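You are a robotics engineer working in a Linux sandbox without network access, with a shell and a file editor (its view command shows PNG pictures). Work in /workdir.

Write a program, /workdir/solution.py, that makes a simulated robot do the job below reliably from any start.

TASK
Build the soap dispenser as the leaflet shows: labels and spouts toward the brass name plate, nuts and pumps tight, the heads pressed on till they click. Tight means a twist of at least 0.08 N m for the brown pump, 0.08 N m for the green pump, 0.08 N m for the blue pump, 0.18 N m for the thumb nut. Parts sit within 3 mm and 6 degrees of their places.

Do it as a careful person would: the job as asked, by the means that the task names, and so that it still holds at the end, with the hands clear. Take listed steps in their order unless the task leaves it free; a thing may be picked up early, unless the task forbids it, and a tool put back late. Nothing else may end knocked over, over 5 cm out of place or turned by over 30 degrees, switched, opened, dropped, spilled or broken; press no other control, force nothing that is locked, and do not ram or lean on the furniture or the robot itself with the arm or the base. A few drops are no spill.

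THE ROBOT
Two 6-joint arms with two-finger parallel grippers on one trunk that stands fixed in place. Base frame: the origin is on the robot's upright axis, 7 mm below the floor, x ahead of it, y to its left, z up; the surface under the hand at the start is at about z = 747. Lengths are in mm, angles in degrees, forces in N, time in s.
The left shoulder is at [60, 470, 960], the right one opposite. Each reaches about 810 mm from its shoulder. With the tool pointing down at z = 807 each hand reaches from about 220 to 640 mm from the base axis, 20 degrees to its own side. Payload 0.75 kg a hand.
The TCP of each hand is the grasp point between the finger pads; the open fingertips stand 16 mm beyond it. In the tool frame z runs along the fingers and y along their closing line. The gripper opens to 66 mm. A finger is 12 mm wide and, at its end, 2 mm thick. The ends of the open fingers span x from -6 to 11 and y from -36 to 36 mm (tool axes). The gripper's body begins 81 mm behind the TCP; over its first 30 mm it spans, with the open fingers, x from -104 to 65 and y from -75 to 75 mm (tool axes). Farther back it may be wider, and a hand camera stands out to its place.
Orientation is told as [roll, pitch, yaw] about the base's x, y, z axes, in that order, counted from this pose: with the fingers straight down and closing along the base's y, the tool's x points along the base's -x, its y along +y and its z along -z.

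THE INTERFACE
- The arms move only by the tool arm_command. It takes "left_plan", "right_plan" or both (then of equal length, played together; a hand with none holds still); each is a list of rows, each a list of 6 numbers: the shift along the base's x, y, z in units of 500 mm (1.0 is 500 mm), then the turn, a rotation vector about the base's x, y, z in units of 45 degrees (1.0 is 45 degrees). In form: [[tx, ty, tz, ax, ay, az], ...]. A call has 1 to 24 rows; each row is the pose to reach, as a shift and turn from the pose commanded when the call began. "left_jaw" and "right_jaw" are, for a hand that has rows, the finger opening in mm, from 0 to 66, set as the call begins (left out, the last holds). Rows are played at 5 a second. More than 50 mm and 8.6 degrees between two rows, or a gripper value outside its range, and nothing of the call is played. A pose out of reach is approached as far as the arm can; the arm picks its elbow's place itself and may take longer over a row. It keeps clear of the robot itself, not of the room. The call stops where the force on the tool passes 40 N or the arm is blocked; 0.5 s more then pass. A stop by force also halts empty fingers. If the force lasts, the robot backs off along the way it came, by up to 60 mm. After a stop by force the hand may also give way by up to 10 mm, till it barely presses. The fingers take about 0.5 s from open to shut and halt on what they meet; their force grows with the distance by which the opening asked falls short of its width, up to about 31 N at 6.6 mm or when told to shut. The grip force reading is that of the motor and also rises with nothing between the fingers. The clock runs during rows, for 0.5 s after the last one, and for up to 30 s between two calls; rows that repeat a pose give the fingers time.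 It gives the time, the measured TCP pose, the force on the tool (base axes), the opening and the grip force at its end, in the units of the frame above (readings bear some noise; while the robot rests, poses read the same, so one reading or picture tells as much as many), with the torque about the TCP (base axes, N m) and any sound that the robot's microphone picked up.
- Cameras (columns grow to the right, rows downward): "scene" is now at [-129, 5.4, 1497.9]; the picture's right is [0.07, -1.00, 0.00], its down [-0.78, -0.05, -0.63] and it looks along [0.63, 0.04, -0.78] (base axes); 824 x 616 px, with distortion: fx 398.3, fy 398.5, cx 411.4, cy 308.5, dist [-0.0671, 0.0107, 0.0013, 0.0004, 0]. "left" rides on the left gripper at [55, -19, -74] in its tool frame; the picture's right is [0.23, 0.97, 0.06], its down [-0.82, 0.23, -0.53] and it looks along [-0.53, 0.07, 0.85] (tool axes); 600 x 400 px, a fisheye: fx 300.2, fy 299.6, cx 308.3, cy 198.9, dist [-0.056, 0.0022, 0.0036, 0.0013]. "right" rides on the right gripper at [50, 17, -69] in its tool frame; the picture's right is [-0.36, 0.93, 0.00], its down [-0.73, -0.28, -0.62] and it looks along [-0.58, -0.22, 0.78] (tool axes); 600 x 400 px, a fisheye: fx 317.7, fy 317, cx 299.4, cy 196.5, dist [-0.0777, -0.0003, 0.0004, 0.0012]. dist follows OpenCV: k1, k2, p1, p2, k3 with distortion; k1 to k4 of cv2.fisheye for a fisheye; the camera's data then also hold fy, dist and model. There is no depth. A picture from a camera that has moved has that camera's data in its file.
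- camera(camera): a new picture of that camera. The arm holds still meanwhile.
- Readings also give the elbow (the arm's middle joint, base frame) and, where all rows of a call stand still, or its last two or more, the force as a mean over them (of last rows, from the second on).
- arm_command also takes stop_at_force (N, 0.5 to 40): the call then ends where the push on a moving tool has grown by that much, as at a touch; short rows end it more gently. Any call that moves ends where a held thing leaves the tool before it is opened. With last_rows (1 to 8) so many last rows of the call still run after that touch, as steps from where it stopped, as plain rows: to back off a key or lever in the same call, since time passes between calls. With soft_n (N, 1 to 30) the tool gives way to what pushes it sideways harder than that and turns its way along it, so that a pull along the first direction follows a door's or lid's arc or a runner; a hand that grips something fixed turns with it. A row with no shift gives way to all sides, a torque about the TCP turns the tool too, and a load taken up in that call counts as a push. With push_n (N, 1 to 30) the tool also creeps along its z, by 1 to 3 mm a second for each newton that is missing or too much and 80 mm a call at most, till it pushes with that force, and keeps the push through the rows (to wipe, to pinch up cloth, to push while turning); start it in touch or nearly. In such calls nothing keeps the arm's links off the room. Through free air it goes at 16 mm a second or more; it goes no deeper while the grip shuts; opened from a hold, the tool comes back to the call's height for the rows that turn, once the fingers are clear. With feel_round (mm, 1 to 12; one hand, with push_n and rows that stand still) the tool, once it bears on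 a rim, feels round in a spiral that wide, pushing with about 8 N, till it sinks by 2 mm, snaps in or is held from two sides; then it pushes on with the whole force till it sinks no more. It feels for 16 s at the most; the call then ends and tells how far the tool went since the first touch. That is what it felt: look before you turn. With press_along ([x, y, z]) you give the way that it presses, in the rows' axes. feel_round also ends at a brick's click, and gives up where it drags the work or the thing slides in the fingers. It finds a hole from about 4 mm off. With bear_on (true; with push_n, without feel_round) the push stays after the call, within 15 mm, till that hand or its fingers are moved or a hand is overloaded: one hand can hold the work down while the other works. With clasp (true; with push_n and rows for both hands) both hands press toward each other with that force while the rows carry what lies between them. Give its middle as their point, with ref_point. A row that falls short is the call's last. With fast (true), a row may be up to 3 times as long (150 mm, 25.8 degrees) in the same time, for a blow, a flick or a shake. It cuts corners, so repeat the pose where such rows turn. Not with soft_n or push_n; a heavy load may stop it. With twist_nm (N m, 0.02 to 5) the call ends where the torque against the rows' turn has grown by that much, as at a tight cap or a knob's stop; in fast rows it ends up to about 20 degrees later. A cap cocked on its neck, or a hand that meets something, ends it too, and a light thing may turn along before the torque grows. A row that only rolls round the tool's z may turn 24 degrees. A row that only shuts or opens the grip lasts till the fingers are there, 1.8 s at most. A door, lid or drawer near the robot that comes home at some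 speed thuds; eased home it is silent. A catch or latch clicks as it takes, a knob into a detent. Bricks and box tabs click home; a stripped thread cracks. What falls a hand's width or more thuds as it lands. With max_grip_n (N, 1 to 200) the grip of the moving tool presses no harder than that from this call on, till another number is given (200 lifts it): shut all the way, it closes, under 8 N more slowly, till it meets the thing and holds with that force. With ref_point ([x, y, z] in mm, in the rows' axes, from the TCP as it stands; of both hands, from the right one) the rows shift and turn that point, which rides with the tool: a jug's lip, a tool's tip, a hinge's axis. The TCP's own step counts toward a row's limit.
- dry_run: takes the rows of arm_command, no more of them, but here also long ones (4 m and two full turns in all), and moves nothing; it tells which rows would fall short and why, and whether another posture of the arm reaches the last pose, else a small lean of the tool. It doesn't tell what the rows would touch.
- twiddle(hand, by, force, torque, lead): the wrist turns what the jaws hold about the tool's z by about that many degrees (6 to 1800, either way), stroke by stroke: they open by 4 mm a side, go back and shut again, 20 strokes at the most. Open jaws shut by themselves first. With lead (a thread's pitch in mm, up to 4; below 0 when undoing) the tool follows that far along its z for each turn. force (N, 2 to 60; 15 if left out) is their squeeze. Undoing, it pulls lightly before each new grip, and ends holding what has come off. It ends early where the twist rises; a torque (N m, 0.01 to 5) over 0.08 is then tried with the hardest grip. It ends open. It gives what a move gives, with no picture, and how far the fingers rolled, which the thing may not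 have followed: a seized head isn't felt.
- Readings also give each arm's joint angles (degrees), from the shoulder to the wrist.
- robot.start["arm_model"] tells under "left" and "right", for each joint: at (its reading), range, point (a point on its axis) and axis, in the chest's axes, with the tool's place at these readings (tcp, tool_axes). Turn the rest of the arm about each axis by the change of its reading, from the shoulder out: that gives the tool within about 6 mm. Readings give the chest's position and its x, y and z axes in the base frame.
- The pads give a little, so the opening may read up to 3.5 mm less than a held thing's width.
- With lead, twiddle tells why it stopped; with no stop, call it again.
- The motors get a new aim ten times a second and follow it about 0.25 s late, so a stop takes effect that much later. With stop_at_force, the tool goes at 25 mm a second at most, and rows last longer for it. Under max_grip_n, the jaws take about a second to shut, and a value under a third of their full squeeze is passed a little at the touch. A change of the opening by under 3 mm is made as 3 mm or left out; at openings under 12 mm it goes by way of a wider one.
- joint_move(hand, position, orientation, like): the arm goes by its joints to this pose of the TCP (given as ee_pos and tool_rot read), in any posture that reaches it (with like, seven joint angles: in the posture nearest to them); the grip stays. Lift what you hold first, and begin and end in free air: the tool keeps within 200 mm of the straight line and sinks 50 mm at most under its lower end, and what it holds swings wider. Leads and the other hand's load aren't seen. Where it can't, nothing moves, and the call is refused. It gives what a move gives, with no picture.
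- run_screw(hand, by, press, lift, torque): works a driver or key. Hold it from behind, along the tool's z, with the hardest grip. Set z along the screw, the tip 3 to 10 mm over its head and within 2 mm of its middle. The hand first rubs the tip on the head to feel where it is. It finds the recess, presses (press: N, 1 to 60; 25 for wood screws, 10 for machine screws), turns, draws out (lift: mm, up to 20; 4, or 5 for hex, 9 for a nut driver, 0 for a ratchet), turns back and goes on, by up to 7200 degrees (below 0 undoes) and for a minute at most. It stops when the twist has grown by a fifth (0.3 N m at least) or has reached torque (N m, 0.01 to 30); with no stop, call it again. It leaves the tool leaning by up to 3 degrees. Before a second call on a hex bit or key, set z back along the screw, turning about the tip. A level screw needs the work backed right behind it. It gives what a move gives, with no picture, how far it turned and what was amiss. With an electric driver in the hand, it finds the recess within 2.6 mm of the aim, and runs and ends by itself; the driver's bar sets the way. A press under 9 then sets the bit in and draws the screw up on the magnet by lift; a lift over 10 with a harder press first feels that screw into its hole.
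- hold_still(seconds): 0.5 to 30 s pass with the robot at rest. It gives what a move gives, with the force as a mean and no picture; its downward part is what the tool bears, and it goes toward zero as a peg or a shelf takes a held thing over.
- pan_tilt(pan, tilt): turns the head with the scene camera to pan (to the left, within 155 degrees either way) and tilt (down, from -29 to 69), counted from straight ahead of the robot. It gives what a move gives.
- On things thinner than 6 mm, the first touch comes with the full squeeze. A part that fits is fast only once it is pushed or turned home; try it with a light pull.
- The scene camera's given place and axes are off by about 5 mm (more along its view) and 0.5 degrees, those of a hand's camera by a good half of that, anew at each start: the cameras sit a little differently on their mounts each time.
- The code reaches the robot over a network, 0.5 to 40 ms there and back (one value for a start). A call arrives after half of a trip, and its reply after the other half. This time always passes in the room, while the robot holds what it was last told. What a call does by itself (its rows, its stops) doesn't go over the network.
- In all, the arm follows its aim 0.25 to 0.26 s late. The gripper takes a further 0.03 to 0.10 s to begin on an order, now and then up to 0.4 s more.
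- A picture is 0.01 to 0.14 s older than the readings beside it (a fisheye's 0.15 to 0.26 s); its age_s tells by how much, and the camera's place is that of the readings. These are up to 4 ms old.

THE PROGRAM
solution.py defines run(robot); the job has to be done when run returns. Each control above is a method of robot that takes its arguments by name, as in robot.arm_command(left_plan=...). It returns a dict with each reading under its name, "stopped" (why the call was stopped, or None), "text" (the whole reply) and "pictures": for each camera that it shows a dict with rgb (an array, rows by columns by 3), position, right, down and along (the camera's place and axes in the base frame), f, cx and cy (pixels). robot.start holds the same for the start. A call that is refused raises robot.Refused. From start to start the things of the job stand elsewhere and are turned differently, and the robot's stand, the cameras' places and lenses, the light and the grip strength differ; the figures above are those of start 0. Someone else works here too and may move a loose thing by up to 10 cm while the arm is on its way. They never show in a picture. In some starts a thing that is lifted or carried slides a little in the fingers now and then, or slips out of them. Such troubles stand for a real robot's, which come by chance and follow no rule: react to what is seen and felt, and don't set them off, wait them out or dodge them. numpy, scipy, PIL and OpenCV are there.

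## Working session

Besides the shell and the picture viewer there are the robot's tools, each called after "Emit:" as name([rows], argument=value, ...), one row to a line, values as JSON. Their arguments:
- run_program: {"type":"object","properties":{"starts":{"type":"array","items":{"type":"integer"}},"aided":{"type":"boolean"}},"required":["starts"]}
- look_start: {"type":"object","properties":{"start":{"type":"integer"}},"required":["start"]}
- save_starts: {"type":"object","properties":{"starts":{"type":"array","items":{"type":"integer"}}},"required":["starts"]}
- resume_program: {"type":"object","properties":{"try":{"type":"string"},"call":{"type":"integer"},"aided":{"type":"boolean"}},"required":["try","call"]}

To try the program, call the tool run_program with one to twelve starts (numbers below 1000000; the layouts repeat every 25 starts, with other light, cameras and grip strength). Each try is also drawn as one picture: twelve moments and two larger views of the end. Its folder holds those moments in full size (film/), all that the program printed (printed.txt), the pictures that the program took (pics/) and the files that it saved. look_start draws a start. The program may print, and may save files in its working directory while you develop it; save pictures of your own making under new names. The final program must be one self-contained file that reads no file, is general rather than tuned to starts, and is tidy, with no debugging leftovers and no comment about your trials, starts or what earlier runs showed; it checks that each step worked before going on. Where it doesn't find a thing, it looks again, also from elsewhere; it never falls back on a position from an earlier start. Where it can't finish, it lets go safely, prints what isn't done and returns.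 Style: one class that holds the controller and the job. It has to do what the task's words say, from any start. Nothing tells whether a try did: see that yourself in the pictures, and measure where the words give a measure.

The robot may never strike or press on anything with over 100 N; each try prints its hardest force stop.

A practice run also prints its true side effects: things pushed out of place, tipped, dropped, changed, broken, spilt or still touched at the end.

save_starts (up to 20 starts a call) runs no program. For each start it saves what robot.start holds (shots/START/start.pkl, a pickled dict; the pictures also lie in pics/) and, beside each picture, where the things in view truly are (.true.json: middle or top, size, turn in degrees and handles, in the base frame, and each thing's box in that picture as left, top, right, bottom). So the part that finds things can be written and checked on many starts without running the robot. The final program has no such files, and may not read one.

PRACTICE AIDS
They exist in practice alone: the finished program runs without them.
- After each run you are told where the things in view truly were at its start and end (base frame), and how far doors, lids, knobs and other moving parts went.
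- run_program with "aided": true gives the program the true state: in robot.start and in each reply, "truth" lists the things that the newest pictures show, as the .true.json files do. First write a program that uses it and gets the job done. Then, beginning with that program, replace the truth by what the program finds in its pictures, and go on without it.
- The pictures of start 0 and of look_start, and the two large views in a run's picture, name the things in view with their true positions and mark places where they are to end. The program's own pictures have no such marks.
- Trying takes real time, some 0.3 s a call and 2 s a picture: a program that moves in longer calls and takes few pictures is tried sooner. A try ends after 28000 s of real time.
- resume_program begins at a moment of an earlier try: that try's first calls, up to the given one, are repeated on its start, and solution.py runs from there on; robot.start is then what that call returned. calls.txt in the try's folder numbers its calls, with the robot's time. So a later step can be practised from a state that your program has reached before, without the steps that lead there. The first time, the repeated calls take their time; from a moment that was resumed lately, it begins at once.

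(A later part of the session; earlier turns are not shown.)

```bash
cd /workdir && ls && wc -l src/*.py && cat build.sh mk.sh show.sh && cat dev/wrap.py ex/common.py
```

```text
__pycache__
build.sh
cams.py
crop.py
dev
ex
main.py
mk.sh
mont.py
pics
runs
shots
show.sh
solution.py
src
start0
tab.py
v
  154 src/10_geometry.py
  204 src/20_shapes.py
  311 src/30_vision.py
   57 src/40_hand.py
  130 src/50_state.py
  171 src/55_seeing.py
  142 src/60_moving.py
   79 src/65_finding.py
  141 src/70_handling.py
 1389 total
#!/bin/bash
cd /workdir && cat src/[0-9]*.py > main.py
#!/bin/bash
# mk.sh experiment.py [checkpoint.pkl]
cd /workdir && ./build.sh && { sed '/^def run(robot):/,$d' main.py; cat dev/wrap.py; echo "RESUME = '$2'"; cat ex/common.py $1; } > solution.py && python -m py_compile solution.py
[ -n "$2" ] && python -c "import pickle;print('call',pickle.load(open('$2','rb'))[0])"
true
#!/bin/bash
# show.sh [pattern-to-drop] : last run's print without look lines
f=$(ls -dt /workdir/runs/*/ | head -1)printed.txt; echo $f; grep -vE "^\[[0-9]+\] (left|right|scene) |${1:-@@@}" $f


# ---- development wrapper (not part of the final program)
import sys, pickle, time, os, traceback
sys.path.insert(0, '/workdir/dev')
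np.set_printoptions(precision=1, suppress=True, linewidth=200)


class Counter:
    def __init__(s, robot, n=0):
        s.r, s.n, s.start, s.Refused, s.truth, s.log = robot, n, robot.start, robot.Refused, {}, []
        s.keep(robot.start)

    def keep(s, o):
        s.seen = o.get('truth', [])
        for t in s.seen:
            key = t['name']
            if 'nut' in key:
                old = [k for k in s.truth if 'nut' in k]
                old.sort(key=lambda k: length(np.subtract(s.truth[k]['centre'], t['centre'])))
                key = 'nut%d' % len(old) if not old or (len(old) < 2 and length(np.subtract(s.truth[old[0]]['centre'], t['centre'])) > 20) else old[0]
            s.truth[key] = t

    def __getattr__(s, name):
        if name.startswith('__'): raise AttributeError(name)
        def f(**k):
            o = getattr(s.r, name)(**k); s.n += 1; s.keep(o)
            s.log.append((s.n, name, {a: b for a, b in k.items()}, {a: b for a, b in o.items() if a != 'pictures'}))
            if o.get('stopped'): print(f'[{s.n}] {name} stopped:', o['stopped'])
            snd = [l for l in o.get('text', '').split('\n') if 'sound' in l or 'heard' in l]
            if snd: print(f'[{s.n}]', *snd)
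            return o
        return f


class Dev(Dispenser):
    def say(s, *a):
        print(f'[{s.robot.n}]', *[np.round(x, 1) if isinstance(x, (float, np.floating)) else x for x in a])

    def note(s, w, *a):
        import util
        if w == 'look':
            v = a[0]; nm = v.arm.name if v.arm else 'scene'
            os.makedirs('o', exist_ok=True)
            cv2.imwrite(f'o/{s.robot.n:04d}.jpg', util.overlay(s, v, 1.5), [cv2.IMWRITE_JPEG_QUALITY, 85])
            s.say(nm, ' '.join(f"{util.short(t)}{'?' * t.doubted}{t.fit * 100:.0f}" for t in s.known() if t.fit or t.doubted))
        elif w == 'seek':
            if a[2] > .4: s.say('  seek', a[0].name, a[1][:3, 3].round(), round(a[2], 2), round(a[3], 2))
        elif w == 'jump':
            s.say('  jump', a[0].name, np.array(a[2:]))
        else:
            s.say(w, *[x.name if hasattr(x, 'name') else x for x in a])

    def report(s):
        import util
        m, med, E = util.compare(s, list(s.robot.truth.values()))
        s.say('errors', m, 'median', med, ' '.join(f'{util.short(t)}{e}' for t, e in E if abs(e).max() > 2.5))

    def save(s, name):
        r, s.robot = s.robot, None
        rd, s.reading = s.reading, {k: v for k, v in s.reading.items() if k not in ('pictures', 'truth')}
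        pickle.dump((r.n, r.truth, vars(s)), open(f'{name}.pkl', 'wb'))
        s.robot, s.reading = r, rd
        s.say('checkpoint', name)


def run(robot):
    t0 = time.time()
    if RESUME:
        n, truth, state = pickle.load(open(RESUME, 'rb'))
        d = Dev.__new__(Dev); vars(d).update(state); d.robot = Counter(robot, n); d.robot.truth = truth
        for a in d.arms: vars(a).setdefault('stiction',np.ones(6))
        for t in d.things: t.grips = GRIPS.get(t.kind)
    else:
        d = Dev(Counter(robot))
    try:
        experiment(d)
    except Exception:
        traceback.print_exc(file=sys.stdout); d.save('crash')
    pickle.dump(d.robot.log, open('log.pkl', 'wb'))
    print('calls', d.robot.n, 'real', round(time.time() - t0), 'sim', d.reading['t'])
def bring(d,t,goals,rise):
    for k in range(4):
        d.find(t)
        m=d.plan(t,goals,[g for g in t.grips if g.final],rise=rise)
        if m:
            d.say('direct',t.name,m.arm.name,m.cost,d.solve(m.arm,t.pose@m.grip.pose),d.solve(m.arm,m.goal@m.grip.pose)); d.pick(t,m); return m
        m=d.plan_relay(t,goals); d.say('relay',t.name,m.arm.name,m.cost,m.goal[:3,3],d.solve(m.arm,t.pose@m.grip.pose))
        d.pick(t,m); d.put_down(t,m)
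def tr(d,name):
    return [(t['centre'],t['yaw'],t['tilt']) for t in d.robot.seen if t['name']==name]
def state(d,a,txt=''):
    r=d.reading; d.say(txt,'t',r['t'],'F',r[a.name+'_force'],'T',r[a.name+'_wrist_torque'],'open',r[a.name+'_opening'])
def extra(d):
    d.say([l for l in d.reading['text'].split('\n') if not l.startswith(('left','right','chest','head','t:'))])
def align(d,a,t,target,h,off=(0,0),tol=.4,tip=0):
    goal=lambda hh: d.holding(a,shift((*off,hh))@target())
    d.settle(a,goal(h+10),2); d.look(a)
    d.glide(a,goal(h+3),3)
    for i in range(6):
        miss=gap(d.pose(t)@shift(Z*tip),shift((*off,h+3))@target()@shift(Z*tip))
        if i and length(miss[:2])<tol: break
        if miss[2]>2: d.glide(a,goal(h+3),3)
        else: d.trim(a,goal(h+3),t.pose@shift(Z*tip))
        d.look(a)
    d.say('aligned',i,gap(d.pose(t),target()),a.stiction)
def lower(d,a,t,target,h,off=(0,0),pace=2):
    d.play(a,d.line(a,d.holding(a,shift((*off,h))@target()),pace)); d.say('lowered to',h,gap(d.pose(t),target()),d.reading[a.name+'_force'])
    return gap(d.pose(t),target())[2]
def feed(d,a,t,target,entry,off=(0,0),tip=0,tol=.8):
    goal=lambda hh: d.holding(a,shift((*off,entry+hh))@target())
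    miss=lambda: gap(d.pose(t)@shift(Z*tip),shift((*off,entry))@target()@shift(Z*tip))
    d.settle(a,goal(20),3); M=[]
    for i in range(9):
        d.look(a); m=miss(); M.append(m[:3])
        if m[2]<5.5 and length(m[:2])<tol: break
        if m[2]<4: d.trim(a,goal(m[2]),t.pose@shift(Z*tip))
        else: d.glide(a,goal(max(m[2]*.55,2.5)),3)
    d.say('fed',*[m.round(1) for m in M],miss()[3:],a.stiction)
def hover(d,t,goals,rise):
    m=bring(d,t,goals,rise); a=m.arm
    d.travel(a,d.solve(a,d.holding(a,shift(m.way_out.shifts[-1])@m.goal))); d.look(a)
    seat=invert(d.base.pose)@m.goal
    return a,seat
def leave(d,a,t,seat,name,pose=None):
    d.release(a,d.base.pose@seat if pose is None else pose,(1,1,1,1,1,1.5),d.base); t.seat=seat
    d.glide(a,shift(Z*30)@d.tool(a),6); d.settle(a,shift(Z*30)@d.tool(a),3); d.look(a); d.say('left at',gap(d.pose(t),d.base.pose@seat),tr(d,name),tr(d,'dispenser base'))
```

```bash
cd /workdir && cat src/00*.py src/10_geometry.py src/20_shapes.py
```

```text
"""Builds the soap dispenser: bottles, lock bar, thumb nuts, pumps and heads.

The parts are found by colour and fitted by their edges. One Kalman filter holds their poses
together with the errors of the arms and cameras, and every picture refines it. Each part is
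looked at before it is gripped, in the hand, and in its place.

Lengths are in mm and angles in degrees. A pose is a 4x4 matrix, a step is a shift and a
rotation vector. Most helpers also take stacks of them.
"""
from functools import reduce
from types import SimpleNamespace as Record

import cv2
import numpy as np
from scipy.spatial.transform import Rotation

X, Y, Z = np.eye(3)
ROOM = np.eye(4)
DOWN = np.diag([-1.0, 1.0, -1.0, 1.0])


# Geometry

def length(vector):
    return np.linalg.norm(vector, axis=-1)


def unit(vector):
    return vector / np.maximum(length(vector), 1e-9)[..., None]


def shift(position):
    pose = np.tile(np.eye(4), np.shape(position)[:-1] + (1, 1))
    pose[..., :3, 3] = position
    return pose


def turn(axis, angle=1.0):
    vector = np.radians(axis * np.asarray(angle, float)[..., None])
    size = length(vector)[..., None, None]
    skew = np.cross(np.eye(3), unit(vector)[..., None, :])
    pose = shift(0 * vector)
    pose[..., :3, :3] += np.sin(size) * skew + (1 - np.cos(size)) * skew @ skew
    return pose


def invert(pose):
    return np.linalg.inv(pose)


def carry(pose, points):
    """Points of the pose's own frame, in the frame that holds the pose."""
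    points = np.asarray(points, float)
    origin = pose[..., :3, 3] if points.ndim == 1 else pose[..., None, :3, 3]
    return points @ np.swapaxes(pose[..., :3, :3], -1, -2) + origin


def nudge(pose, step):
    step = np.asarray(step, float)
    moved = turn(step[..., 3:]) @ pose
    moved[..., :3, 3] = pose[..., :3, 3] + step[..., :3]
    return moved


def gap(goal, pose):
    """The step that nudges the pose to the goal."""
    rotation = Rotation.from_matrix(goal[:3, :3] @ pose[:3, :3].T)
    return np.r_[goal[:3, 3] - pose[:3, 3], rotation.as_rotvec(degrees=True)]


def leverage(parent, pose, pivot):
    """Turns a step of a pose within its parent into a step about a pivot in the room."""
    axes = parent[:3, :3]
    matrix = np.kron(np.eye(2), axes)
    matrix[:3, 3:] = np.radians(np.cross(axes.T, pivot - carry(parent, pose[:3, 3]))).T
    return matrix


def heading(vector):
    return np.degrees(np.arctan2(vector[..., 1], vector[..., 0]))


def slant(vector):
    """Angle between a unit vector and straight up."""
    return np.degrees(np.arccos(np.clip(vector[..., 2], -1, 1)))


def grid(*axes):
    return np.stack(np.meshgrid(*axes, indexing="ij"), -1).reshape(-1, len(axes)).astype(float)


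# Arm kinematics, in the shoulder's frame. The joints are waist, shoulder, elbow, forearm roll,
# wrist bend and wrist roll; with all of them at zero the arm points straight up.

UPPER_ARM, FOREARM, HAND = 305.9, 300.0, 199.7
LOWEST = np.array([-120, -50, 17, -165, 16, -165])
HIGHEST = np.array([120, 78, 148, 165, 119, 165])
GIVE = np.array([0.3, 0.2, 0.2, 1.5, 1, 3])  # degrees for a newton metre


def forward(joints):
    """Elbow, wrist centre and tool pose."""
    waist, shoulder, elbow, roll, bend, spin = np.moveaxis(joints, -1, 0)
    upper = turn(Z, waist) @ turn(Y, shoulder) @ shift(Z * UPPER_ARM)
    fore = upper @ turn(Y, elbow) @ shift(Z * FOREARM)
    tool = fore @ turn(Z, roll) @ turn(Y, bend) @ turn(Z, spin) @ shift(Z * HAND)
    return upper[..., :3, 3], fore[..., :3, 3], tool


def inverse(tool):
    """Joints for a tool pose, with the elbow up and the wrist bent forward."""
    wrist = carry(tool, -Z * HAND)
    span = length(wrist)
    cosine = (span ** 2 - UPPER_ARM ** 2 - FOREARM ** 2) / (2 * UPPER_ARM * FOREARM)
    elbow = np.arccos(np.clip(cosine, -1, 1))
    inner = np.arctan2(FOREARM * np.sin(elbow), UPPER_ARM + FOREARM * np.cos(elbow))
    waist, elbow = heading(wrist), np.degrees(elbow)
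    shoulder = slant(unit(wrist)) - np.degrees(inner)
    hand = turn(Y, -shoulder - elbow) @ turn(Z, -waist) @ tool
    along, back = hand[..., :3, 2], hand[..., 2, :3] * (-1, 1, 1)
    return np.stack([waist, shoulder, elbow, heading(along), slant(along), heading(back)], -1)


def jacobian(joints):
    """The tool's step for a degree of each joint."""
    poses = forward(joints + 0.01 * np.eye(7, 6))[2]
    return np.array([gap(pose, poses[6]) for pose in poses[:6]]).T / 0.01


def headroom(joints):
    """How far the joints are from their limits; negative beyond them."""
    return np.minimum(joints - LOWEST, HIGHEST - joints).min(-1)


def through(corners):
    """A path through these postures, in steps that each fit into one row."""
    path = [corners[0]]
    for start, end in zip(corners, corners[1:]):
        poses = forward(np.linspace(start, end, 5))[2]
        steps = np.array([gap(*pair) for pair in zip(poses[1:], poses)]).reshape(4, 2, 3)
        count = int(np.ceil(4 * np.max(length(steps) / (38, 6.5))))
        path += list(np.linspace(start, end, count + 1)[1:])
    return np.array(path + [corners[-1]])


def friction(joints):
    """Half the dead band of each joint's drive, and how far the shoulder sags."""
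    elbow, wrist, tool = forward(joints)
    outward = turn(Z, joints[0])[:3, 0]
    load = (7.35 * elbow + 7.75 * wrist + 3.5 * tool[:3, 3]) @ outward / 1000
    band = np.array([0.14, 0.05 + 0.11 * abs(load), 0.22, 0.15, 0.15, 0.06])
    return band, np.array([0, 0.2 * load, 0, 0, 0, 0])


# Shapes. A shape has edge samples for fitting, skin samples for colour, and convex solids
# (rows of planes, negative inside) for hiding and for collisions.

SILHOUETTE, CREASE, OPENING, FLANK = range(4)
TABLE, LABEL, PALE, SLATE, BLACK, BRASS, WOOD, BROWN, GREEN, BLUE = range(10)
MARKS = (LABEL, BRASS)
SIDES = 12


def shape(edges=(), skin=(), solids=()):
    return Record(edges=np.vstack([np.zeros((0, 15)), *edges]),
                  skin=np.vstack([np.zeros((0, 8)), *skin]),
                  solids=np.reshape(solids, (-1, SIDES + 2, 4)))


def join(*parts):
    return shape([part.edges for part in parts], [part.skin for part in parts],
                 np.concatenate([part.solids for part in parts]))


def moved(body, pose):
    edges, skin, rotation = body.edges.copy(), body.skin.copy(), pose[:3, :3].T
    edges[:, :12] = (edges[:, :12].reshape(-1, 3) @ rotation).reshape(-1, 12)
    skin[:, :6] = (skin[:, :6].reshape(-1, 3) @ rotation).reshape(-1, 6)
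    edges[:, :3] += pose[:3, 3]
    skin[:, :3] += pose[:3, 3]
    return shape([edges], [skin], placed(body.solids, pose))


def placed(solids, pose, grow=0.0):
    return solids @ invert(pose) - (0, 0, 0, grow)


def thinned(body, count):
    """The same shape with about that many samples of each sort."""
    def pick(samples):
        golden = np.arange(len(samples)) * 0.618034 % 1
        return samples[golden * len(samples) < count]
    return shape([pick(body.edges)], [pick(body.skin)], body.solids)


def rows(points, *columns):
    return np.hstack([points] + [np.ones((len(points), 1)) * np.reshape(column, (-1, width))
                                 for column, width in columns])


def spread(start, end, spacing):
    """Evenly spread values or points between two ends, and their true spacing."""
    start, end = np.asarray(start, float), np.asarray(end, float)
    size = np.linalg.norm(end - start)
    count = max(2, round(size / spacing))
    return np.linspace(start, end, 2 * count + 1)[1::2], size / count


def edge(start, end, face, other, radius=0, kind=CREASE):
    """A straight edge between two faces. A rounded one is given by its axis."""
    along = np.subtract(end, start)
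    points, spacing = spread(start, end, 1.5 + length(along) / 40)
    return shape([rows(points, (unit(along), 3), (face, 3), (other, 3),
                       ((radius, kind, spacing), 3))])


def circle(count):
    return turn(Z, spread(0, 360, 360 / count)[0])[:, :3, 0]


def rim(centre, radius, up=1, rounding=0, kind=SILHOUETTE):
    outward = circle(int(8 + 2 * radius))
    points = centre + outward * (radius - rounding) - Z * up * rounding
    return shape([rows(points, (np.cross(Z, outward), 3), (Z * up, 3), (outward, 3),
                       ((rounding, kind, 2 * np.pi * radius / len(points)), 3))])


def solid(normals, points):
    planes = np.c_[normals, -np.sum(np.multiply(normals, points), -1)]
    return shape(solids=np.resize(planes, (SIDES + 2, 4)))


def block(low, high, paint, rounding=0, kind=CREASE):
    ends = np.array([low, high], float)
    core = ends + [[rounding], [-rounding]]
    parts = [solid(np.r_[-np.eye(3), np.eye(3)],
                   np.repeat(ends + [[0.3 * rounding], [-0.3 * rounding]], 3, 0))]
    for axis in range(3):
        one, two = (axis + 1) % 3, (axis + 2) % 3
        for near, far in grid((0, 1), (0, 1)).astype(int):
            line = core.copy()
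            line[:, one], line[:, two] = core[near, one], core[far, two]
            parts.append(edge(*line, np.eye(3)[one] * (2 * near - 1),
                              np.eye(3)[two] * (2 * far - 1), rounding, kind))
        for side in (0, 1):
            ticks = [spread(*span, 3 + np.ptp(span) / 22)[0] for span in ends.T]
            ticks[axis] = [ends[side, axis]]
            points = grid(*ticks)
            area = np.ptp(ends[:, one]) * np.ptp(ends[:, two]) / len(points)
            parts.append(shape(skin=[rows(points, (np.eye(3)[axis] * (2 * side - 1), 3),
                                          ((area, paint), 2))]))
    return join(*parts)


def rod(x, low, high, radius, paint, rounding=0, kind=SILHOUETTE):
    """An upright cylinder on the x axis."""
    foot, top, outward = np.array([x, 0, low]), np.array([x, 0, high]), circle(SIDES)
    levels, spacing = spread(foot, top, 3 + (high - low) / 22)
    wall = (levels[:, None] + outward * radius).reshape(-1, 3)
    cap = np.vstack([outward * radius * 0.4, outward * radius * 0.8])
    skin = [rows(wall, (np.tile(outward, (len(levels), 1)), 3),
                 ((2 * np.pi * radius * spacing / SIDES, paint), 2))]
    skin += [rows(centre + cap, (Z * up, 3), ((np.pi * radius ** 2 / len(cap), paint), 2))
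             for centre, up in ((foot, -1), (top, 1))]
    inset = 0.97 * radius - 0.3 * rounding
    return join(shape(skin=skin),
                solid(np.r_[outward, [-Z, Z]],
                      np.r_[foot + outward * inset, [foot, top - 0.3 * rounding * Z]]),
                *[edge(foot, top - Z * rounding, X, Y, side * radius, FLANK) for side in (-1, 1)],
                rim(top, radius, 1, rounding, kind), rim(foot, radius, -1))


def repaint(body, low, high, paint):
    points = body.skin[:, :3]
    body.skin[np.all((points >= low) & (points <= high), -1), 7] = paint
    return body


def bare(body):
    return shape(skin=[body.skin], solids=body.solids)


def finger(side):
    """A wedge on its root, counted from its half of the opening."""
    tip = np.array([[-1.4, 0, 16], [8.6, 0, 16], [8.6, 1.7, 16], [-1.4, 1.7, 16]]) * (1, side, 1)
    root = np.c_[[-16.4, 16.9, 16.9, -16.4], side * np.repeat([4.14, 20.2], 2), [-26] * 4]
    faces = side * unit(np.cross(np.roll(tip, -1, 0) - tip, tip - root))
    low, high = sorted([side * 8, side * 33])
    parts = [solid(np.r_[faces, [Z, -Z]], np.r_[tip, [tip[0], root[0]]]),
             bare(block((-18, low, -75), (28, high, -27), BLACK))]
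    for k, share in enumerate((1.6, 0.85, 0.85, 0.85)):
        end = tip[k] + (root[k] - tip[k]) * share
        parts += [edge(tip[k], end, faces[k - 1], faces[k], kind=SILHOUETTE),
                  edge(tip[k], tip[(k + 1) % 4], faces[k], Z, kind=SILHOUETTE)]
    return join(*parts)


def make_base():
    body = block((-135, -39, 0), (135, 39, 35.5), SLATE)
    parts = [repaint(body, (-40, -40, 9), (40, -38, 26), BRASS)]
    for x in POCKETS:
        repaint(body, (x - 25, -25, 35), (x + 25, 25, 36), BLACK)
        for across, along in ((X, Y), (-X, Y), (Y, X), (-Y, X)):
            middle = X * x + Z * 35.5 + across * 25
            parts.append(edge(middle - along * 25, middle + along * 25, Z, -across, kind=OPENING))
    for x in POSTS:
        parts += [rod(x, 35.5, 107.5, 6.9, PALE), bare(rod(x, 107.5, 122, 3, PALE))]
    return join(*parts)


def make_bottle(paint):
    body = block((-23.1, -23.1, 0), (23.1, 23.1, 92.7), paint, 3, SILHOUETTE)
    return join(repaint(body, (-17, -24, 33), (17, -23, 82), LABEL),
                rod(0, 97, 122, 10.5, paint), rim(Z * 122, 8.4, kind=OPENING))


def make_bar():
    body = block((-132, -20, 0), (132, 20, 6), PALE, kind=SILHOUETTE)
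    for x in POCKETS:
        body.skin = body.skin[length(body.skin[:, :2] - (x, 0)) > 14]
    return join(body, *[rim((x, 0, 6), 12.7, kind=OPENING) for x in POCKETS],
                *[rim((x, 0, 6), 3.9, kind=OPENING) for x in POSTS])


def make_pump(paint):
    return join(rod(0, 0, 18, 16.1, paint, 1.7), rod(0, 18, 25, 7.5, paint),
                rod(0, 25, 35.5, 3.2, PALE, 1), rod(0, -14, 0, 5.6, PALE),
                rod(0, -97.5, -19, 2, PALE))


def make_head(paint):
    return join(rod(0, 0, 20, 12.2, paint, 2.1),
                block((-4, -35.8, 12.1), (4, -11.5, 19.1), paint, 1.5, SILHOUETTE))


def make_nut():
    return rod(0, 0, 16, 13.1, BRASS, 3.5)


def make_stand():
    parts = [block((-95, -24, 102.2), (95, 24, 110), WOOD)]
    for x in (-89, 89):
        parts += [block((x - 5.7, -24, 11), (x + 5.7, 24, 102.2), WOOD),
                  block((x - 14, -45, 0), (x + 14, 45, 11.3), WOOD)]
    return join(*parts, *[rim((x, 0, 110), 8.3, kind=OPENING) for x in (-60, 0, 60)])


def make_leaflet():
    board = moved(block((-210, 0, 0), (210, 2, 303), LABEL, kind=SILHOUETTE), turn(X, -29.2))
    return join(board, shape(solids=block((-205, 140, 0), (205, 190, 230), LABEL).solids))


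POCKETS, POSTS = (-62, 0, 62), (-116, 116)
FINGERS = {side: finger(side) for side in (-1, 1)}


TABLE_TOP = solid([Z], [-1.5 * Z]).solids
BAR_REST = block((-95, -55, -14), (95, 55, -5), WOOD).solidscat: 'src/00*.py': No such file or directory
```

```bash
cd /workdir && cat src/30_vision.py src/40_hand.py src/50_state.py
```

```text
# Pictures

AREA = np.array([[180, -760], [950, 680]])


def camera_pose(picture):
    left, _, right = np.linalg.svd(np.c_[picture["right"], picture["down"], picture["along"]])
    pose = shift(picture["position"])
    pose[:3, :3] = left @ right
    return pose


def make_view(picture):
    return Record(image=cv2.GaussianBlur(picture["rgb"].astype(np.float32), (0, 0), 0.7),
                  focal=np.array([picture["f"], picture["fy"]]),
                  centre=np.array([picture["cx"], picture["cy"]]),
                  lens=np.array(picture["dist"], float), fisheye=picture["model"] == "fisheye",
                  pose=camera_pose(picture))


def project(view, points):
    local, k = carry(invert(view.pose), points), view.lens
    if view.fisheye:
        radius = np.maximum(length(local[..., :2]), 1e-9)
        angle = np.arctan2(radius, local[..., 2])
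        bent = angle * np.polyval([*k[::-1], 1], np.minimum(angle ** 2, 2))
        return local[..., :2] * (bent / radius)[..., None] * view.focal + view.centre
    flat = local[..., :2] / np.maximum(local[..., 2:], 1)
    square = np.minimum(np.sum(flat ** 2, -1, keepdims=True), 2.5)
    bent = flat * (np.polyval([k[4], k[1], k[0], 1], square) + 2 * flat @ k[[[3], [2]]])
    return (bent + square * k[[3, 2]]) * view.focal + view.centre


def rays(view, pixels):
    matrix = np.r_[np.c_[np.diag(view.focal), view.centre], [Z]]
    undistort = cv2.fisheye.undistortPoints if view.fisheye else cv2.undistortPoints
    flat = undistort(np.reshape(pixels, (-1, 1, 2)).astype(float), matrix, view.lens)[:, 0]
    return unit(np.c_[flat, np.ones(len(flat))]) @ view.pose[:3, :3].T


def inside(view, pixels):
    size = np.array(view.image.shape[1::-1])
    good = np.all((pixels > 3) & (pixels < size - 4), -1)
    return good & (length(pixels - size / 2) < 0.48 * size[0]) if view.fisheye else good


def sample(image, pixels):
    if not pixels.size:
        return np.zeros(pixels.shape[:-1] + image.shape[2:])
    where = pixels.reshape(-1, pixels.shape[-2], 2).astype(np.float32)
    values = cv2.remap(image, where, None, cv2.INTER_LINEAR)
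    return values.reshape(pixels.shape[:-1] + image.shape[2:])


def cells(view, pixels):
    """Row and column of each pixel; those outside fall on the picture's blank border."""
    height, width = view.image.shape[:2]
    whole = np.clip(pixels + 0.5, 0, (width - 1, height - 1)).astype(int)
    return whole[..., 1], whole[..., 0]


def hidden(solids, eye, points):
    """Which points a solid hides from the eye."""
    planes = solids.reshape(-1, 4).astype(np.float32)
    start = (planes[:, :3] @ eye + planes[:, 3]).astype(np.float32)
    end = points.astype(np.float32) @ planes[:, :3].T + planes[:, 3]
    crossing = start / np.where(start == end, 1e-9, start - end)
    enter = np.where(start > 0, np.where(end > 0, 2, crossing), 0)
    leave = np.where((start <= 0) & (end > 0), crossing, 1)
    size = (len(points), len(solids), SIDES + 2)
    return np.any(enter.reshape(size).max(-1) < leave.reshape(size).min(-1), -1)


def sight(view, solids, points, normals):
    """How well the view shows each point of a surface, from 0 to 1."""
    ray = view.pose[:3, 3] - points
    quality = np.clip(2 * np.sum(unit(ray) * normals, -1) - 0.4, 0, 1)
    quality *= np.minimum(view.focal[0] / length(ray), 1) * inside(view, project(view, points))
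    quality[quality > 0] *= ~hidden(solids, view.pose[:3, 3], points[quality > 0])
    return quality


def outline(edges, eye):
    """Where the edge samples lie as seen from the eye, and which of them show."""
    point, along, face, other = np.split(edges[:, :12], 4, 1)
    radius, kind = edges[:, 12], edges[:, 13]
    ray = unit(eye - point)
    one, two = np.sum(face * ray, -1), np.sum(other * ray, -1)
    outward = unit(np.cross(along, ray))
    sign = np.where(kind == FLANK, 1, np.sign(np.sum((face + other) * outward, -1)))
    shows = np.select([kind == SILHOUETTE, kind == CREASE, kind == OPENING],
                      [one * two < 0, np.maximum(one, two) > 0, one > 0.08], True)
    return point + outward * (sign * radius)[..., None], shows


def visible(view, body, pose, screens):
    """The samples of a body that show in the picture, past the solids in front of it."""
    eye = carry(invert(pose), view.pose[:3, 3])
    solids = np.r_[placed(body.solids, pose, -0.6), screens]

    def clear(points, shows):
        points = carry(pose, points)
        shows &= inside(view, project(view, points))
        shows[shows] = ~hidden(solids, view.pose[:3, 3], points[shows])
        return shows

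    return shape([body.edges[clear(*outline(body.edges, eye))]],
                 [body.skin[clear(body.skin[:, :3], footprint(body.skin, eye) > 0)]])


def footprint(skin, eye):
    """The solid angle of each skin sample. Glancing faces mirror the room and count less."""
    ray = eye - skin[:, :3]
    facing = np.sum(unit(ray) * skin[:, 3:6], -1)
    return skin[:, 6] * np.maximum(facing - 0.25, 0) / np.sum(ray ** 2, -1)


def trace(view, edges, pose):
    """Edge samples in the room and in the picture, with their normals and weights there."""
    points = carry(pose, outline(edges, carry(invert(pose), view.pose[:3, 3]))[0])
    pixels = project(view, points)
    along = project(view, points + edges[:, 3:6] @ pose[:3, :3].T * 0.1) - pixels
    weight = np.minimum(length(along) * edges[:, 14] * 10 / 4, 1)
    return points, pixels, unit(along[:, ::-1] * (-1, 1)), weight


def match(view, pixels, normals, reach):
    """How far the picture's edges lie along the normals, and how sure each one is."""
    offsets = np.arange(-np.ceil(2.5 * reach) - 2, np.ceil(2.5 * reach) + 2.1, 0.5)
    colours = sample(view.image, pixels[:, None] + normals[:, None] * offsets[:, None])
    slope = length(colours[:, 2:] - colours[:, :-2])
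    before, middle, after = slope[:, :-2], slope[:, 1:-1], slope[:, 2:]
    fine = 0.25 * (before - after) / np.minimum(before - 2 * middle + after, -1e-6)
    places = offsets[2:-2] + np.clip(fine, -0.5, 0.5)
    votes = ((middle > before) & (middle >= after)) * (middle ** 2 / (middle ** 2 + 50)) ** 2
    votes = votes * np.sqrt(middle / 20) * np.exp(-0.5 * (places / reach) ** 2)
    total = votes.sum(-1)
    return np.sum(votes * places, -1) / (total + 1e-9), total / (total + 0.15)


def slopes(view, points, pixels, normals, pivot):
    """How far each edge moves along its normal for a step of its body about the pivot."""
    moved = project(view, points + 0.1 * np.eye(3)[:, None]) - pixels
    gradient = np.sum(moved * normals, -1).T * 10
    return np.c_[gradient, np.radians(np.cross(points - pivot, gradient))]


# Colour. A tint is the log of red over green, of blue over green and of the brightness, all
# against the table's, which takes out the light and the camera's cast. Each paint has a mean
# tint, a tolerance, and the paints that it can't be told from.

PAINTS = {
    TABLE: ((0, 0, -0.15), (0.025, 0.03, 0.25), [LABEL]),
    LABEL: ((-0.01, 0.06, -0.05), (0.04, 0.07, 0.2), [TABLE, PALE]),
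    PALE: ((-0.035, 0.11, 0), (0.04, 0.07, 0.25), [LABEL]),
    SLATE: ((-0.08, 0.18, -0.85), (0.05, 0.08, 0.3), []),
    BLACK: ((-0.04, 0.14, -1.8), (0.06, 0.1, 0.35), [SLATE]),
    BRASS: ((0.14, -0.47, -0.55), (0.05, 0.13, 0.3), []),
    WOOD: ((0.19, -0.2, -0.65), (0.06, 0.09, 0.35), [BROWN]),
    BROWN: ((0.37, -0.27, -0.85), (0.11, 0.16, 0.35), [WOOD]),
    GREEN: ((-0.29, -0.15, -0.7), (0.11, 0.09, 0.35), []),
    BLUE: ((-0.34, 0.43, -0.7), (0.13, 0.12, 0.35), []),
}


def tints(colours):
    return np.log(colours + 4) @ np.float32([[1, 0, 1 / 3], [-1, -1, 1 / 3], [0, 1, 1 / 3]])


def appraise(view, table_tint):
    """Maps the evidence for each paint (-1 to 1) and for edges, by their doubled angle."""
    height, width = view.image.shape[:2]
    valid = inside(view, grid(range(height), range(width))[:, ::-1]).reshape(height, width)
    tint = np.moveaxis(tints(view.image) - np.float32(table_tint), -1, 0).copy()
    distance = np.array([np.sqrt(sum(((channel - centre) / tolerance) ** 2
                                     for channel, centre, tolerance in zip(tint, *paint[:2])))
                         for paint in PAINTS.values()])
    view.paints = np.empty_like(distance)
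    for paint, (_, _, akin) in PAINTS.items():
        rivals = [other for other in PAINTS if other != paint and other not in akin]
        nearest = np.minimum(distance[rivals].min(0), 5)
        view.paints[paint] = np.clip(nearest - distance[paint], -1, 1) * valid
    glare = valid & (tint[2] > -0.35) & (distance[TABLE] > 2.5)
    view.paints[SLATE:] = np.maximum(view.paints[SLATE:], np.where(glare, 0.15, -1))
    across, down = cv2.Sobel(view.image, -1, 1, 0) / 8, cv2.Sobel(view.image, -1, 0, 1) / 8
    power = np.sum(across ** 2 + down ** 2, -1) + 40
    grain = np.dstack([np.sum(down ** 2 - across ** 2, -1), -2 * np.sum(across * down, -1)])
    grain *= (valid / power)[..., None]
    view.grain = 0.6 * (cv2.GaussianBlur(grain, (0, 0), 0.8) + cv2.GaussianBlur(grain, (0, 0), 3))


def likeness(view, body, paint, poses):
    """How well the picture suits the body at each pose: in colour, border and edges."""
    points, shows = outline(body.edges, carry(invert(poses), view.pose[:3, 3])[..., None, :])
    pixels = project(view, carry(poses, points))
    along = project(view, carry(poses, points + body.edges[:, 3:6])) - pixels
    span, (u, v) = shows * length(along) * body.edges[:, 14], np.moveaxis(unit(along), -1, 0)
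    grain = view.grain[cells(view, pixels)]
    edges = grain[..., 0] * (u * u - v * v) + grain[..., 1] * 2 * u * v
    one, other = (view.paints[paint][cells(view, pixels + np.stack([-v, u], -1) * side)]
                  for side in (-2.5, 2.5))
    return (0.3 * colouring(view, body, poses)
            + np.sum(span * (0.5 * edges + 0.1 * abs(one - other)), -1) / (span.sum(-1) + 1e-9))


def colouring(view, body, poses, paint=None):
    """The mean evidence for the skin's own paints, or for another one."""
    area = footprint(body.skin, carry(invert(poses), view.pose[:3, 3])[..., None, :])
    where = cells(view, project(view, carry(poses, body.skin[:, :3])))
    evidence = view.paints[(paint or body.skin[:, 7].astype(int), *where)]
    return np.sum(area * evidence, -1) / (area.sum(-1) + 1e-12)


def climb(score, poses, jitter, random):
    """Improves the best of the poses by random steps, which the jitter matrix shapes."""
    scores = score(poses)
    for count, scale in zip((24, 16, 10, 6, 4, 3, 2, 2, 1), np.geomspace(1, 0.08, 9)):
        poses = poses[np.argsort(-scores)[:count]]
        steps = random.normal(0, scale, (len(poses), 12 + 80 // count, 6)) @ jitter
        steps[:, 0] = 0
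        trials = nudge(poses[:, None], steps)
        scores = score(trials)
        poses, scores = trials[np.arange(len(poses)), scores.argmax(1)], scores.max(1)
    return poses[0]


def edge_pull(view, edges, pose, reach):
    """What the edges tell about a step of their body, allowing for the model's own errors."""
    points, pixels, normals, weight = trace(view, edges, pose)
    offsets, sure = match(view, pixels, normals, reach)
    rates = slopes(view, points, pixels, normals, pose[:3, 3])
    weighted = rates.T * weight * sure / (0.6 * reach) ** 2
    ray = points.mean(0) - view.pose[:3, 3]
    size = 2 * length(points - points.mean(0)).mean() + 1
    errors = np.diag(np.repeat([0.1 + length(ray) / 1000, 10 / size], 3) ** 2)
    errors[:3, :3] += np.outer(ray, ray) * (0.5 * length(ray) / view.focal[0] / size) ** 2
    lever = leverage(ROOM, shift(points.mean(0)), pose[:3, 3])
    damping = np.linalg.inv(np.eye(6) + weighted @ rates @ lever @ errors @ lever.T)
    return damping @ weighted @ rates, damping @ weighted @ offsets


def fit_edges(view, body, pose, expected, doubt, screens):
    """Draws a pose onto the picture's edges, held loosely to the expected one."""
    part = visible(view, body, pose, screens)
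    if trace(view, part.edges, pose)[3].sum() > 5:
        for reach in (2.5, 2, 1.5, 1.2, 1, 1, 1):
            weights, force = edge_pull(view, part.edges, pose, reach)
            pose = nudge(pose, np.linalg.solve(np.eye(6) + doubt @ weights,
                                               doubt @ force + gap(expected, pose)))
        part = visible(view, body, pose, screens)
    return Record(pose=pose, part=part, fit=agreement(view, part, pose),
                  share=share(view, part, body, pose))


def agreement(view, body, pose):
    """Near 1 where the visible samples find both their colour and their edges."""
    _, pixels, normals, weight = trace(view, body.edges, pose)
    if weight.sum() < 5:
        return 0
    across = np.c_[normals[:, 1] ** 2 - normals[:, 0] ** 2, -2 * normals.prod(-1)]
    aligned = np.sum(unit(view.grain[cells(view, pixels)]) * across, -1) > 0.5
    edges = np.average(match(view, pixels, normals, 0.8)[1] * aligned, weights=weight)
    return edges * np.clip(0.6 + colouring(view, body, pose), 0, 1)


def share(view, part, whole, pose):
    """How much of the side that faces the camera is in sight."""
    eye = carry(invert(pose), view.pose[:3, 3])
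    return footprint(part.skin, eye).sum() / footprint(whole.skin, eye).sum()


def marking(view, body, pose, screens):
    """Pixels that speak for the label or name plate at this pose, less those against it."""
    mark = shape(skin=[body.skin[np.isin(body.skin[:, 7], MARKS)]], solids=body.solids)
    mark = visible(view, mark, pose, screens)
    area = footprint(mark.skin, carry(invert(pose), view.pose[:3, 3])).sum()
    return area * view.focal.prod() * colouring(view, mark, pose)


def blank(view, bodies):
    """A copy of the view without the colour that these bodies account for."""
    mask = np.zeros(view.image.shape[:2], np.uint8)
    for body, pose, paint in bodies:
        skin = body.skin[body.skin[:, 7] == paint]
        points = carry(pose, skin[:, :3])
        radii = 1.5 + 0.7 * np.sqrt(skin[:, 6]) * view.focal[0] / length(points - view.pose[:3, 3])
        for pixel, radius in zip(project(view, points).clip(-99, 9999).round(), radii):
            cv2.circle(mask, pixel.astype(int), int(radius), 1, -1)
    return Record(**{**vars(view), "paints": np.where(mask, np.minimum(view.paints, 0),
                                                      view.paints)})


def in_area(points):
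    return np.all((points[..., :2] > AREA[0]) & (points[..., :2] < AREA[1]), -1)


def guesses(view, thing, rests, yaws, screens, random):
    """Resting poses that each put some of the thing's paint on a pixel of that paint."""
    mask = view.paints[thing.paint] > 0.5
    if mask.sum() < 12:
        return np.zeros((0, 4, 4))
    _, blobs, stats, _ = cv2.connectedComponentsWithStats(mask.astype(np.uint8))
    odds = np.maximum(stats[blobs[mask], cv2.CC_STAT_AREA], 100) ** -0.3
    ray = rays(view, random.choice(np.argwhere(mask)[:, ::-1], 12000, p=odds / odds.sum()))
    poses = turn(Z, random.uniform(*yaws, len(ray))) @ random.choice(rests, len(ray))
    spots = random.choice(thing.shape.skin[thing.shape.skin[:, 7] == thing.paint, :3], len(ray))
    spots, eye = carry(poses, spots[:, None])[:, 0], view.pose[:3, 3]
    hits = eye + ray * ((spots - eye)[:, 2] / np.minimum(ray[:, 2], -1e-3))[:, None]
    fine = np.flatnonzero(in_area(hits))[:3000]
    fine = fine[~hidden(screens, eye, hits[fine])][:1500]
    return shift(hits[fine] - spots[fine]) @ poses[fine]


# The hand as balls (centre and radius) for collisions, and the ways to grip each part

FINGER_BALLS = np.array([(x, 1.2 + 0.27 * depth, 16 - depth, 1.9 + 0.19 * depth)
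                         for depth in (2, 6, 11, 18, 26, 36)
                         for x in (-2 - 0.15 * depth, 3, 8.5)]
                        + [(x, 19, z, 16) for x in (-12, 14) for z in (-40, -60)])
PALM_BALLS = np.array([(x, y, -88, 21) for x in (-15, 6) for y in range(-66, 67, 22)]
                      + [(52, y, -80, 22) for y in (-18, 0, 18)]
                      + [(x, y, -114, 31) for x in (-55, -98) for y in (-9, 9)]
                      + [(0, 0, z, 46) for z in (-130, -165, -200)])
TILTS, ROUND = range(-135, 136, 15), range(0, 360, 15)


def hand_balls(opening):
    balls = FINGER_BALLS + (0, opening / 2, 0, 0)
    return np.r_[balls, balls * (1, -1, 1, 1), PALM_BALLS]


def hull(thing, pose):
    """Balls on the edges of a thing at this pose."""
    points = carry(pose, thinned(thing.shape, 60).edges[:, :3])
    return np.c_[points, np.full(len(points), 3)]


def clearance(solids, points):
    """The distance of each point from the nearest solid."""
    flat = np.c_[points.reshape(-1, 3), np.ones(points.size // 3)].T.astype(np.float32)
    planes = np.swapaxes(solids, 0, 1).astype(np.float32)
    return reduce(np.maximum, (side @ flat for side in planes)).min(0).reshape(points.shape[:-1])


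def strain(joints):
    """How awkward a posture is; endless beyond the joints' limits."""
    nearness = np.exp(np.minimum(np.maximum(LOWEST - joints, joints - HIGHEST), 0) / 7)
    cost = nearness.sum(-1) + (joints[..., 3] / 100) ** 2 + (joints[..., 5] / 400) ** 2
    return np.where(headroom(joints) < 0, np.inf, cost)


def grips(heights, width, yaws, tilts, final=False):
    """Tool poses that pinch a part on its axis. Only final grips are used to mount it."""
    return [Record(pose=shift(Z * height) @ turn(Z, yaw) @ turn(Y, tilt) @ DOWN
                   @ shift((0 if final and not tilt else -3.5, 0, -11)),
                   width=width, jaw=min(width + 16, 66), final=final, cost=rank / 4)
            for rank, height in enumerate(heights) for yaw in yaws for tilt in tilts]


GRIPS = dict(
    bottle=grips([77], 46, (0, 180), (-12, 0, 12), True) + grips([77], 46, ROUND[::6], TILTS)
    + grips([110], 21, ROUND, TILTS[5:-5]),
    bar=grips([2.5, 6], 40, (0, 180), (-15, 0, 15), True) + grips([6], 40, (0, 180), TILTS[6:-6]),
    nut=grips([8], 26, ROUND, [0], True) + grips([8, 11], 26, ROUND, TILTS),
    pump=grips([9], 32, (0, 180), (-70, -60, -50, -40, 40, 50, 60, 70), True)
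    + grips([9], 32, (0, 180), TILTS),
    head=grips([9], 24, (90, 270), [0], True)
    + grips([10, 13], 24, [*ROUND[3:10], *ROUND[15:22]], TILTS))


COLOURS = dict(brown=BROWN, green=GREEN, blue=BLUE)
SLACK = np.array([0.8, 0.8, 0.8, 0.15, 0.15, 0.15])
CELL = 15
GOOD_FIT, POOR_FIT = 0.5, 0.3


class Dispenser:
    """The controller and the job."""

    def __init__(self, robot):
        self.robot, self.reading = robot, robot.start
        self.random = np.random.default_rng(0)
        self.covariance, self.frames, self.things = np.zeros((0, 0)), [], []
        self.table = self.add_frame(shift(Z * 741), (0, 0, 10, 0, 0, 0))
        self.scene = self.add_frame(ROOM, (5, 5, 8, 0.5, 0.5, 0.5), tint=None)
        self.arms = [self.add_arm(name) for name in ("left", "right")]
        top = self.arms[0].shoulder[2, 3] - 127
        self.deck = block((-400, -620, 500), (178, 620, top), BLACK).solids
        self.fixtures = np.concatenate([self.deck] + [
            placed(rod(0, -130, 20, 95, BLACK).solids, arm.shoulder) for arm in self.arms])
        self.cells = grid(range(185, 800, CELL), range(-690, 640, CELL), [0])
        self.unseen, self.bare = np.ones(len(self.cells)), np.zeros(len(self.cells))
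        self.ceiling = 210
        lying = turn(Y, 90)
        self.leaflet = self.add_thing("leaflet", make_leaflet(), LABEL)
        self.base = self.add_thing("base", make_base(), SLATE, symmetry=2)
        self.stand = self.add_thing("pump stand", make_stand(), WOOD)
        self.bar = self.add_thing("lock bar", make_bar(), PALE,
                                  [ROOM, shift(Z * 14)], symmetry=2)
        self.bottles = [self.add_thing(f"{name} bottle", make_bottle(paint), paint,
                                       [ROOM, shift(Z * 23.1) @ lying], symmetry=4)
                        for name, paint in COLOURS.items()]
        self.pumps = [self.add_thing(f"{name} pump", make_pump(paint), paint,
                                     [shift(Z * 16.1) @ lying])
                      for name, paint in COLOURS.items()]
        self.heads = [self.add_thing(f"{name} head", make_head(paint), paint)
                      for name, paint in COLOURS.items()]
        self.nuts = [self.add_thing(f"{name} nut", make_nut(), BRASS)
                     for name in ("first", "second")]

    # What is known, and how well

    def add_slot(self, sigma):
        slot = len(self.covariance) + np.arange(6)
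        self.covariance = np.pad(self.covariance, (0, 6))
        self.covariance[slot, slot] = np.square(sigma)
        return slot

    def add_frame(self, pose, sigma, **more):
        self.frames.append(Record(pose=pose, slot=self.add_slot(sigma), **more))
        return self.frames[-1]

    def add_arm(self, name):
        shoulder = shift(np.add(self.reading["chest position"],
                                self.reading["arm_model"][name]["point"][1]))
        view = make_view(self.reading["pictures"][name])
        mount = invert(self.read_tool(name)) @ view.pose
        arm = Record(name=name, shoulder=shoulder, lag=np.zeros(6), load=None, parked=False,
                     view=view, stiction=np.ones(6), bias=np.zeros(6),
                     slot=self.add_slot((1, 0.7, 0.8, 2.5, 2.5, 2.5)),
                     root=self.add_frame(shoulder, (5, 5, 2.5, 0.3, 0.3, 0)),
                     slack=self.add_frame(ROOM, SLACK),
                     camera=self.add_frame(mount, (2.5, 2.5, 3, 0.35, 0.35, 0.35), tint=None))
        arm.joints = inverse(invert(shoulder) @ self.read_tool(name))
        arm.fingers = self.add_frame(ROOM, np.zeros(6), name=name, paint=BLACK, hand=arm)
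        return arm

    def add_thing(self, name, body, paint, rests=(ROOM,), symmetry=1):
        self.things.append(self.add_frame(
            ROOM, np.zeros(6), name=name, kind=name.split()[-1], shape=body, paint=paint,
            rests=np.array(rests), votes=np.zeros(symmetry), found=False, hand=None, seat=None,
            fit=0, doubted=False, grips=GRIPS.get(name.split()[-1])))
        return self.things[-1]

    def read_tool(self, name):
        pose = shift(self.reading[f"{name}_ee_pos"])
        angles = self.reading[f"{name}_tool_rot"]
        pose[:3, :3] = Rotation.from_euler("xyz", angles, degrees=True).as_matrix()
        return pose @ DOWN

    def opening(self, arm):
        return self.reading[f"{arm.name}_opening"]

    def tool(self, arm):
        """Where the tool truly is."""
        return arm.root.pose @ forward(arm.joints + arm.bias)[2] @ arm.slack.pose

    def parent(self, thing):
        return self.tool(thing.hand) if thing.hand else ROOM

    def pose(self, thing):
        return self.parent(thing) @ thing.pose

    def known(self):
        return [thing for thing in self.things if thing.found]

    def loosen(self, frame, sigma):
        self.covariance[frame.slot, frame.slot] += np.square(sigma)

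    def assume(self, thing, pose, sigma, hand=None, under=None):
        """Starts the estimate of a thing afresh: in a hand, or on what is under it."""
        thing.pose, thing.hand, thing.found, thing.doubted = pose, hand, True, False
        link = np.eye(len(self.covariance))
        link[thing.slot] = 0
        if under:
            link[np.ix_(thing.slot, under.slot)] = leverage(ROOM, under.pose, pose[:3, 3])
        self.covariance = link @ self.covariance @ link.T
        self.loosen(thing, sigma)

    def correct(self, step):
        for frame in self.frames:
            frame.pose = nudge(frame.pose, step[frame.slot])
        for arm in self.arms:
            arm.bias = arm.bias + step[arm.slot]

    def call(self, control, **arguments):
        """Runs a control. An arm's small unmodelled errors change as it travels."""
        self.reading = getattr(self.robot, control)(**arguments)
        for arm in self.arms:
            joints = inverse(invert(arm.shoulder) @ self.read_tool(arm.name))
            kept = np.exp(-length(joints - arm.joints) / 60 - 0.03)
            arm.joints, slot = joints, arm.slack.slot
            arm.slack.pose = nudge(ROOM, gap(arm.slack.pose, ROOM) * kept)
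            self.covariance[slot] *= kept
            self.covariance[:, slot] *= kept
            self.loosen(arm.slack, SLACK * np.sqrt(1 - kept ** 2))
        return self.reading
```

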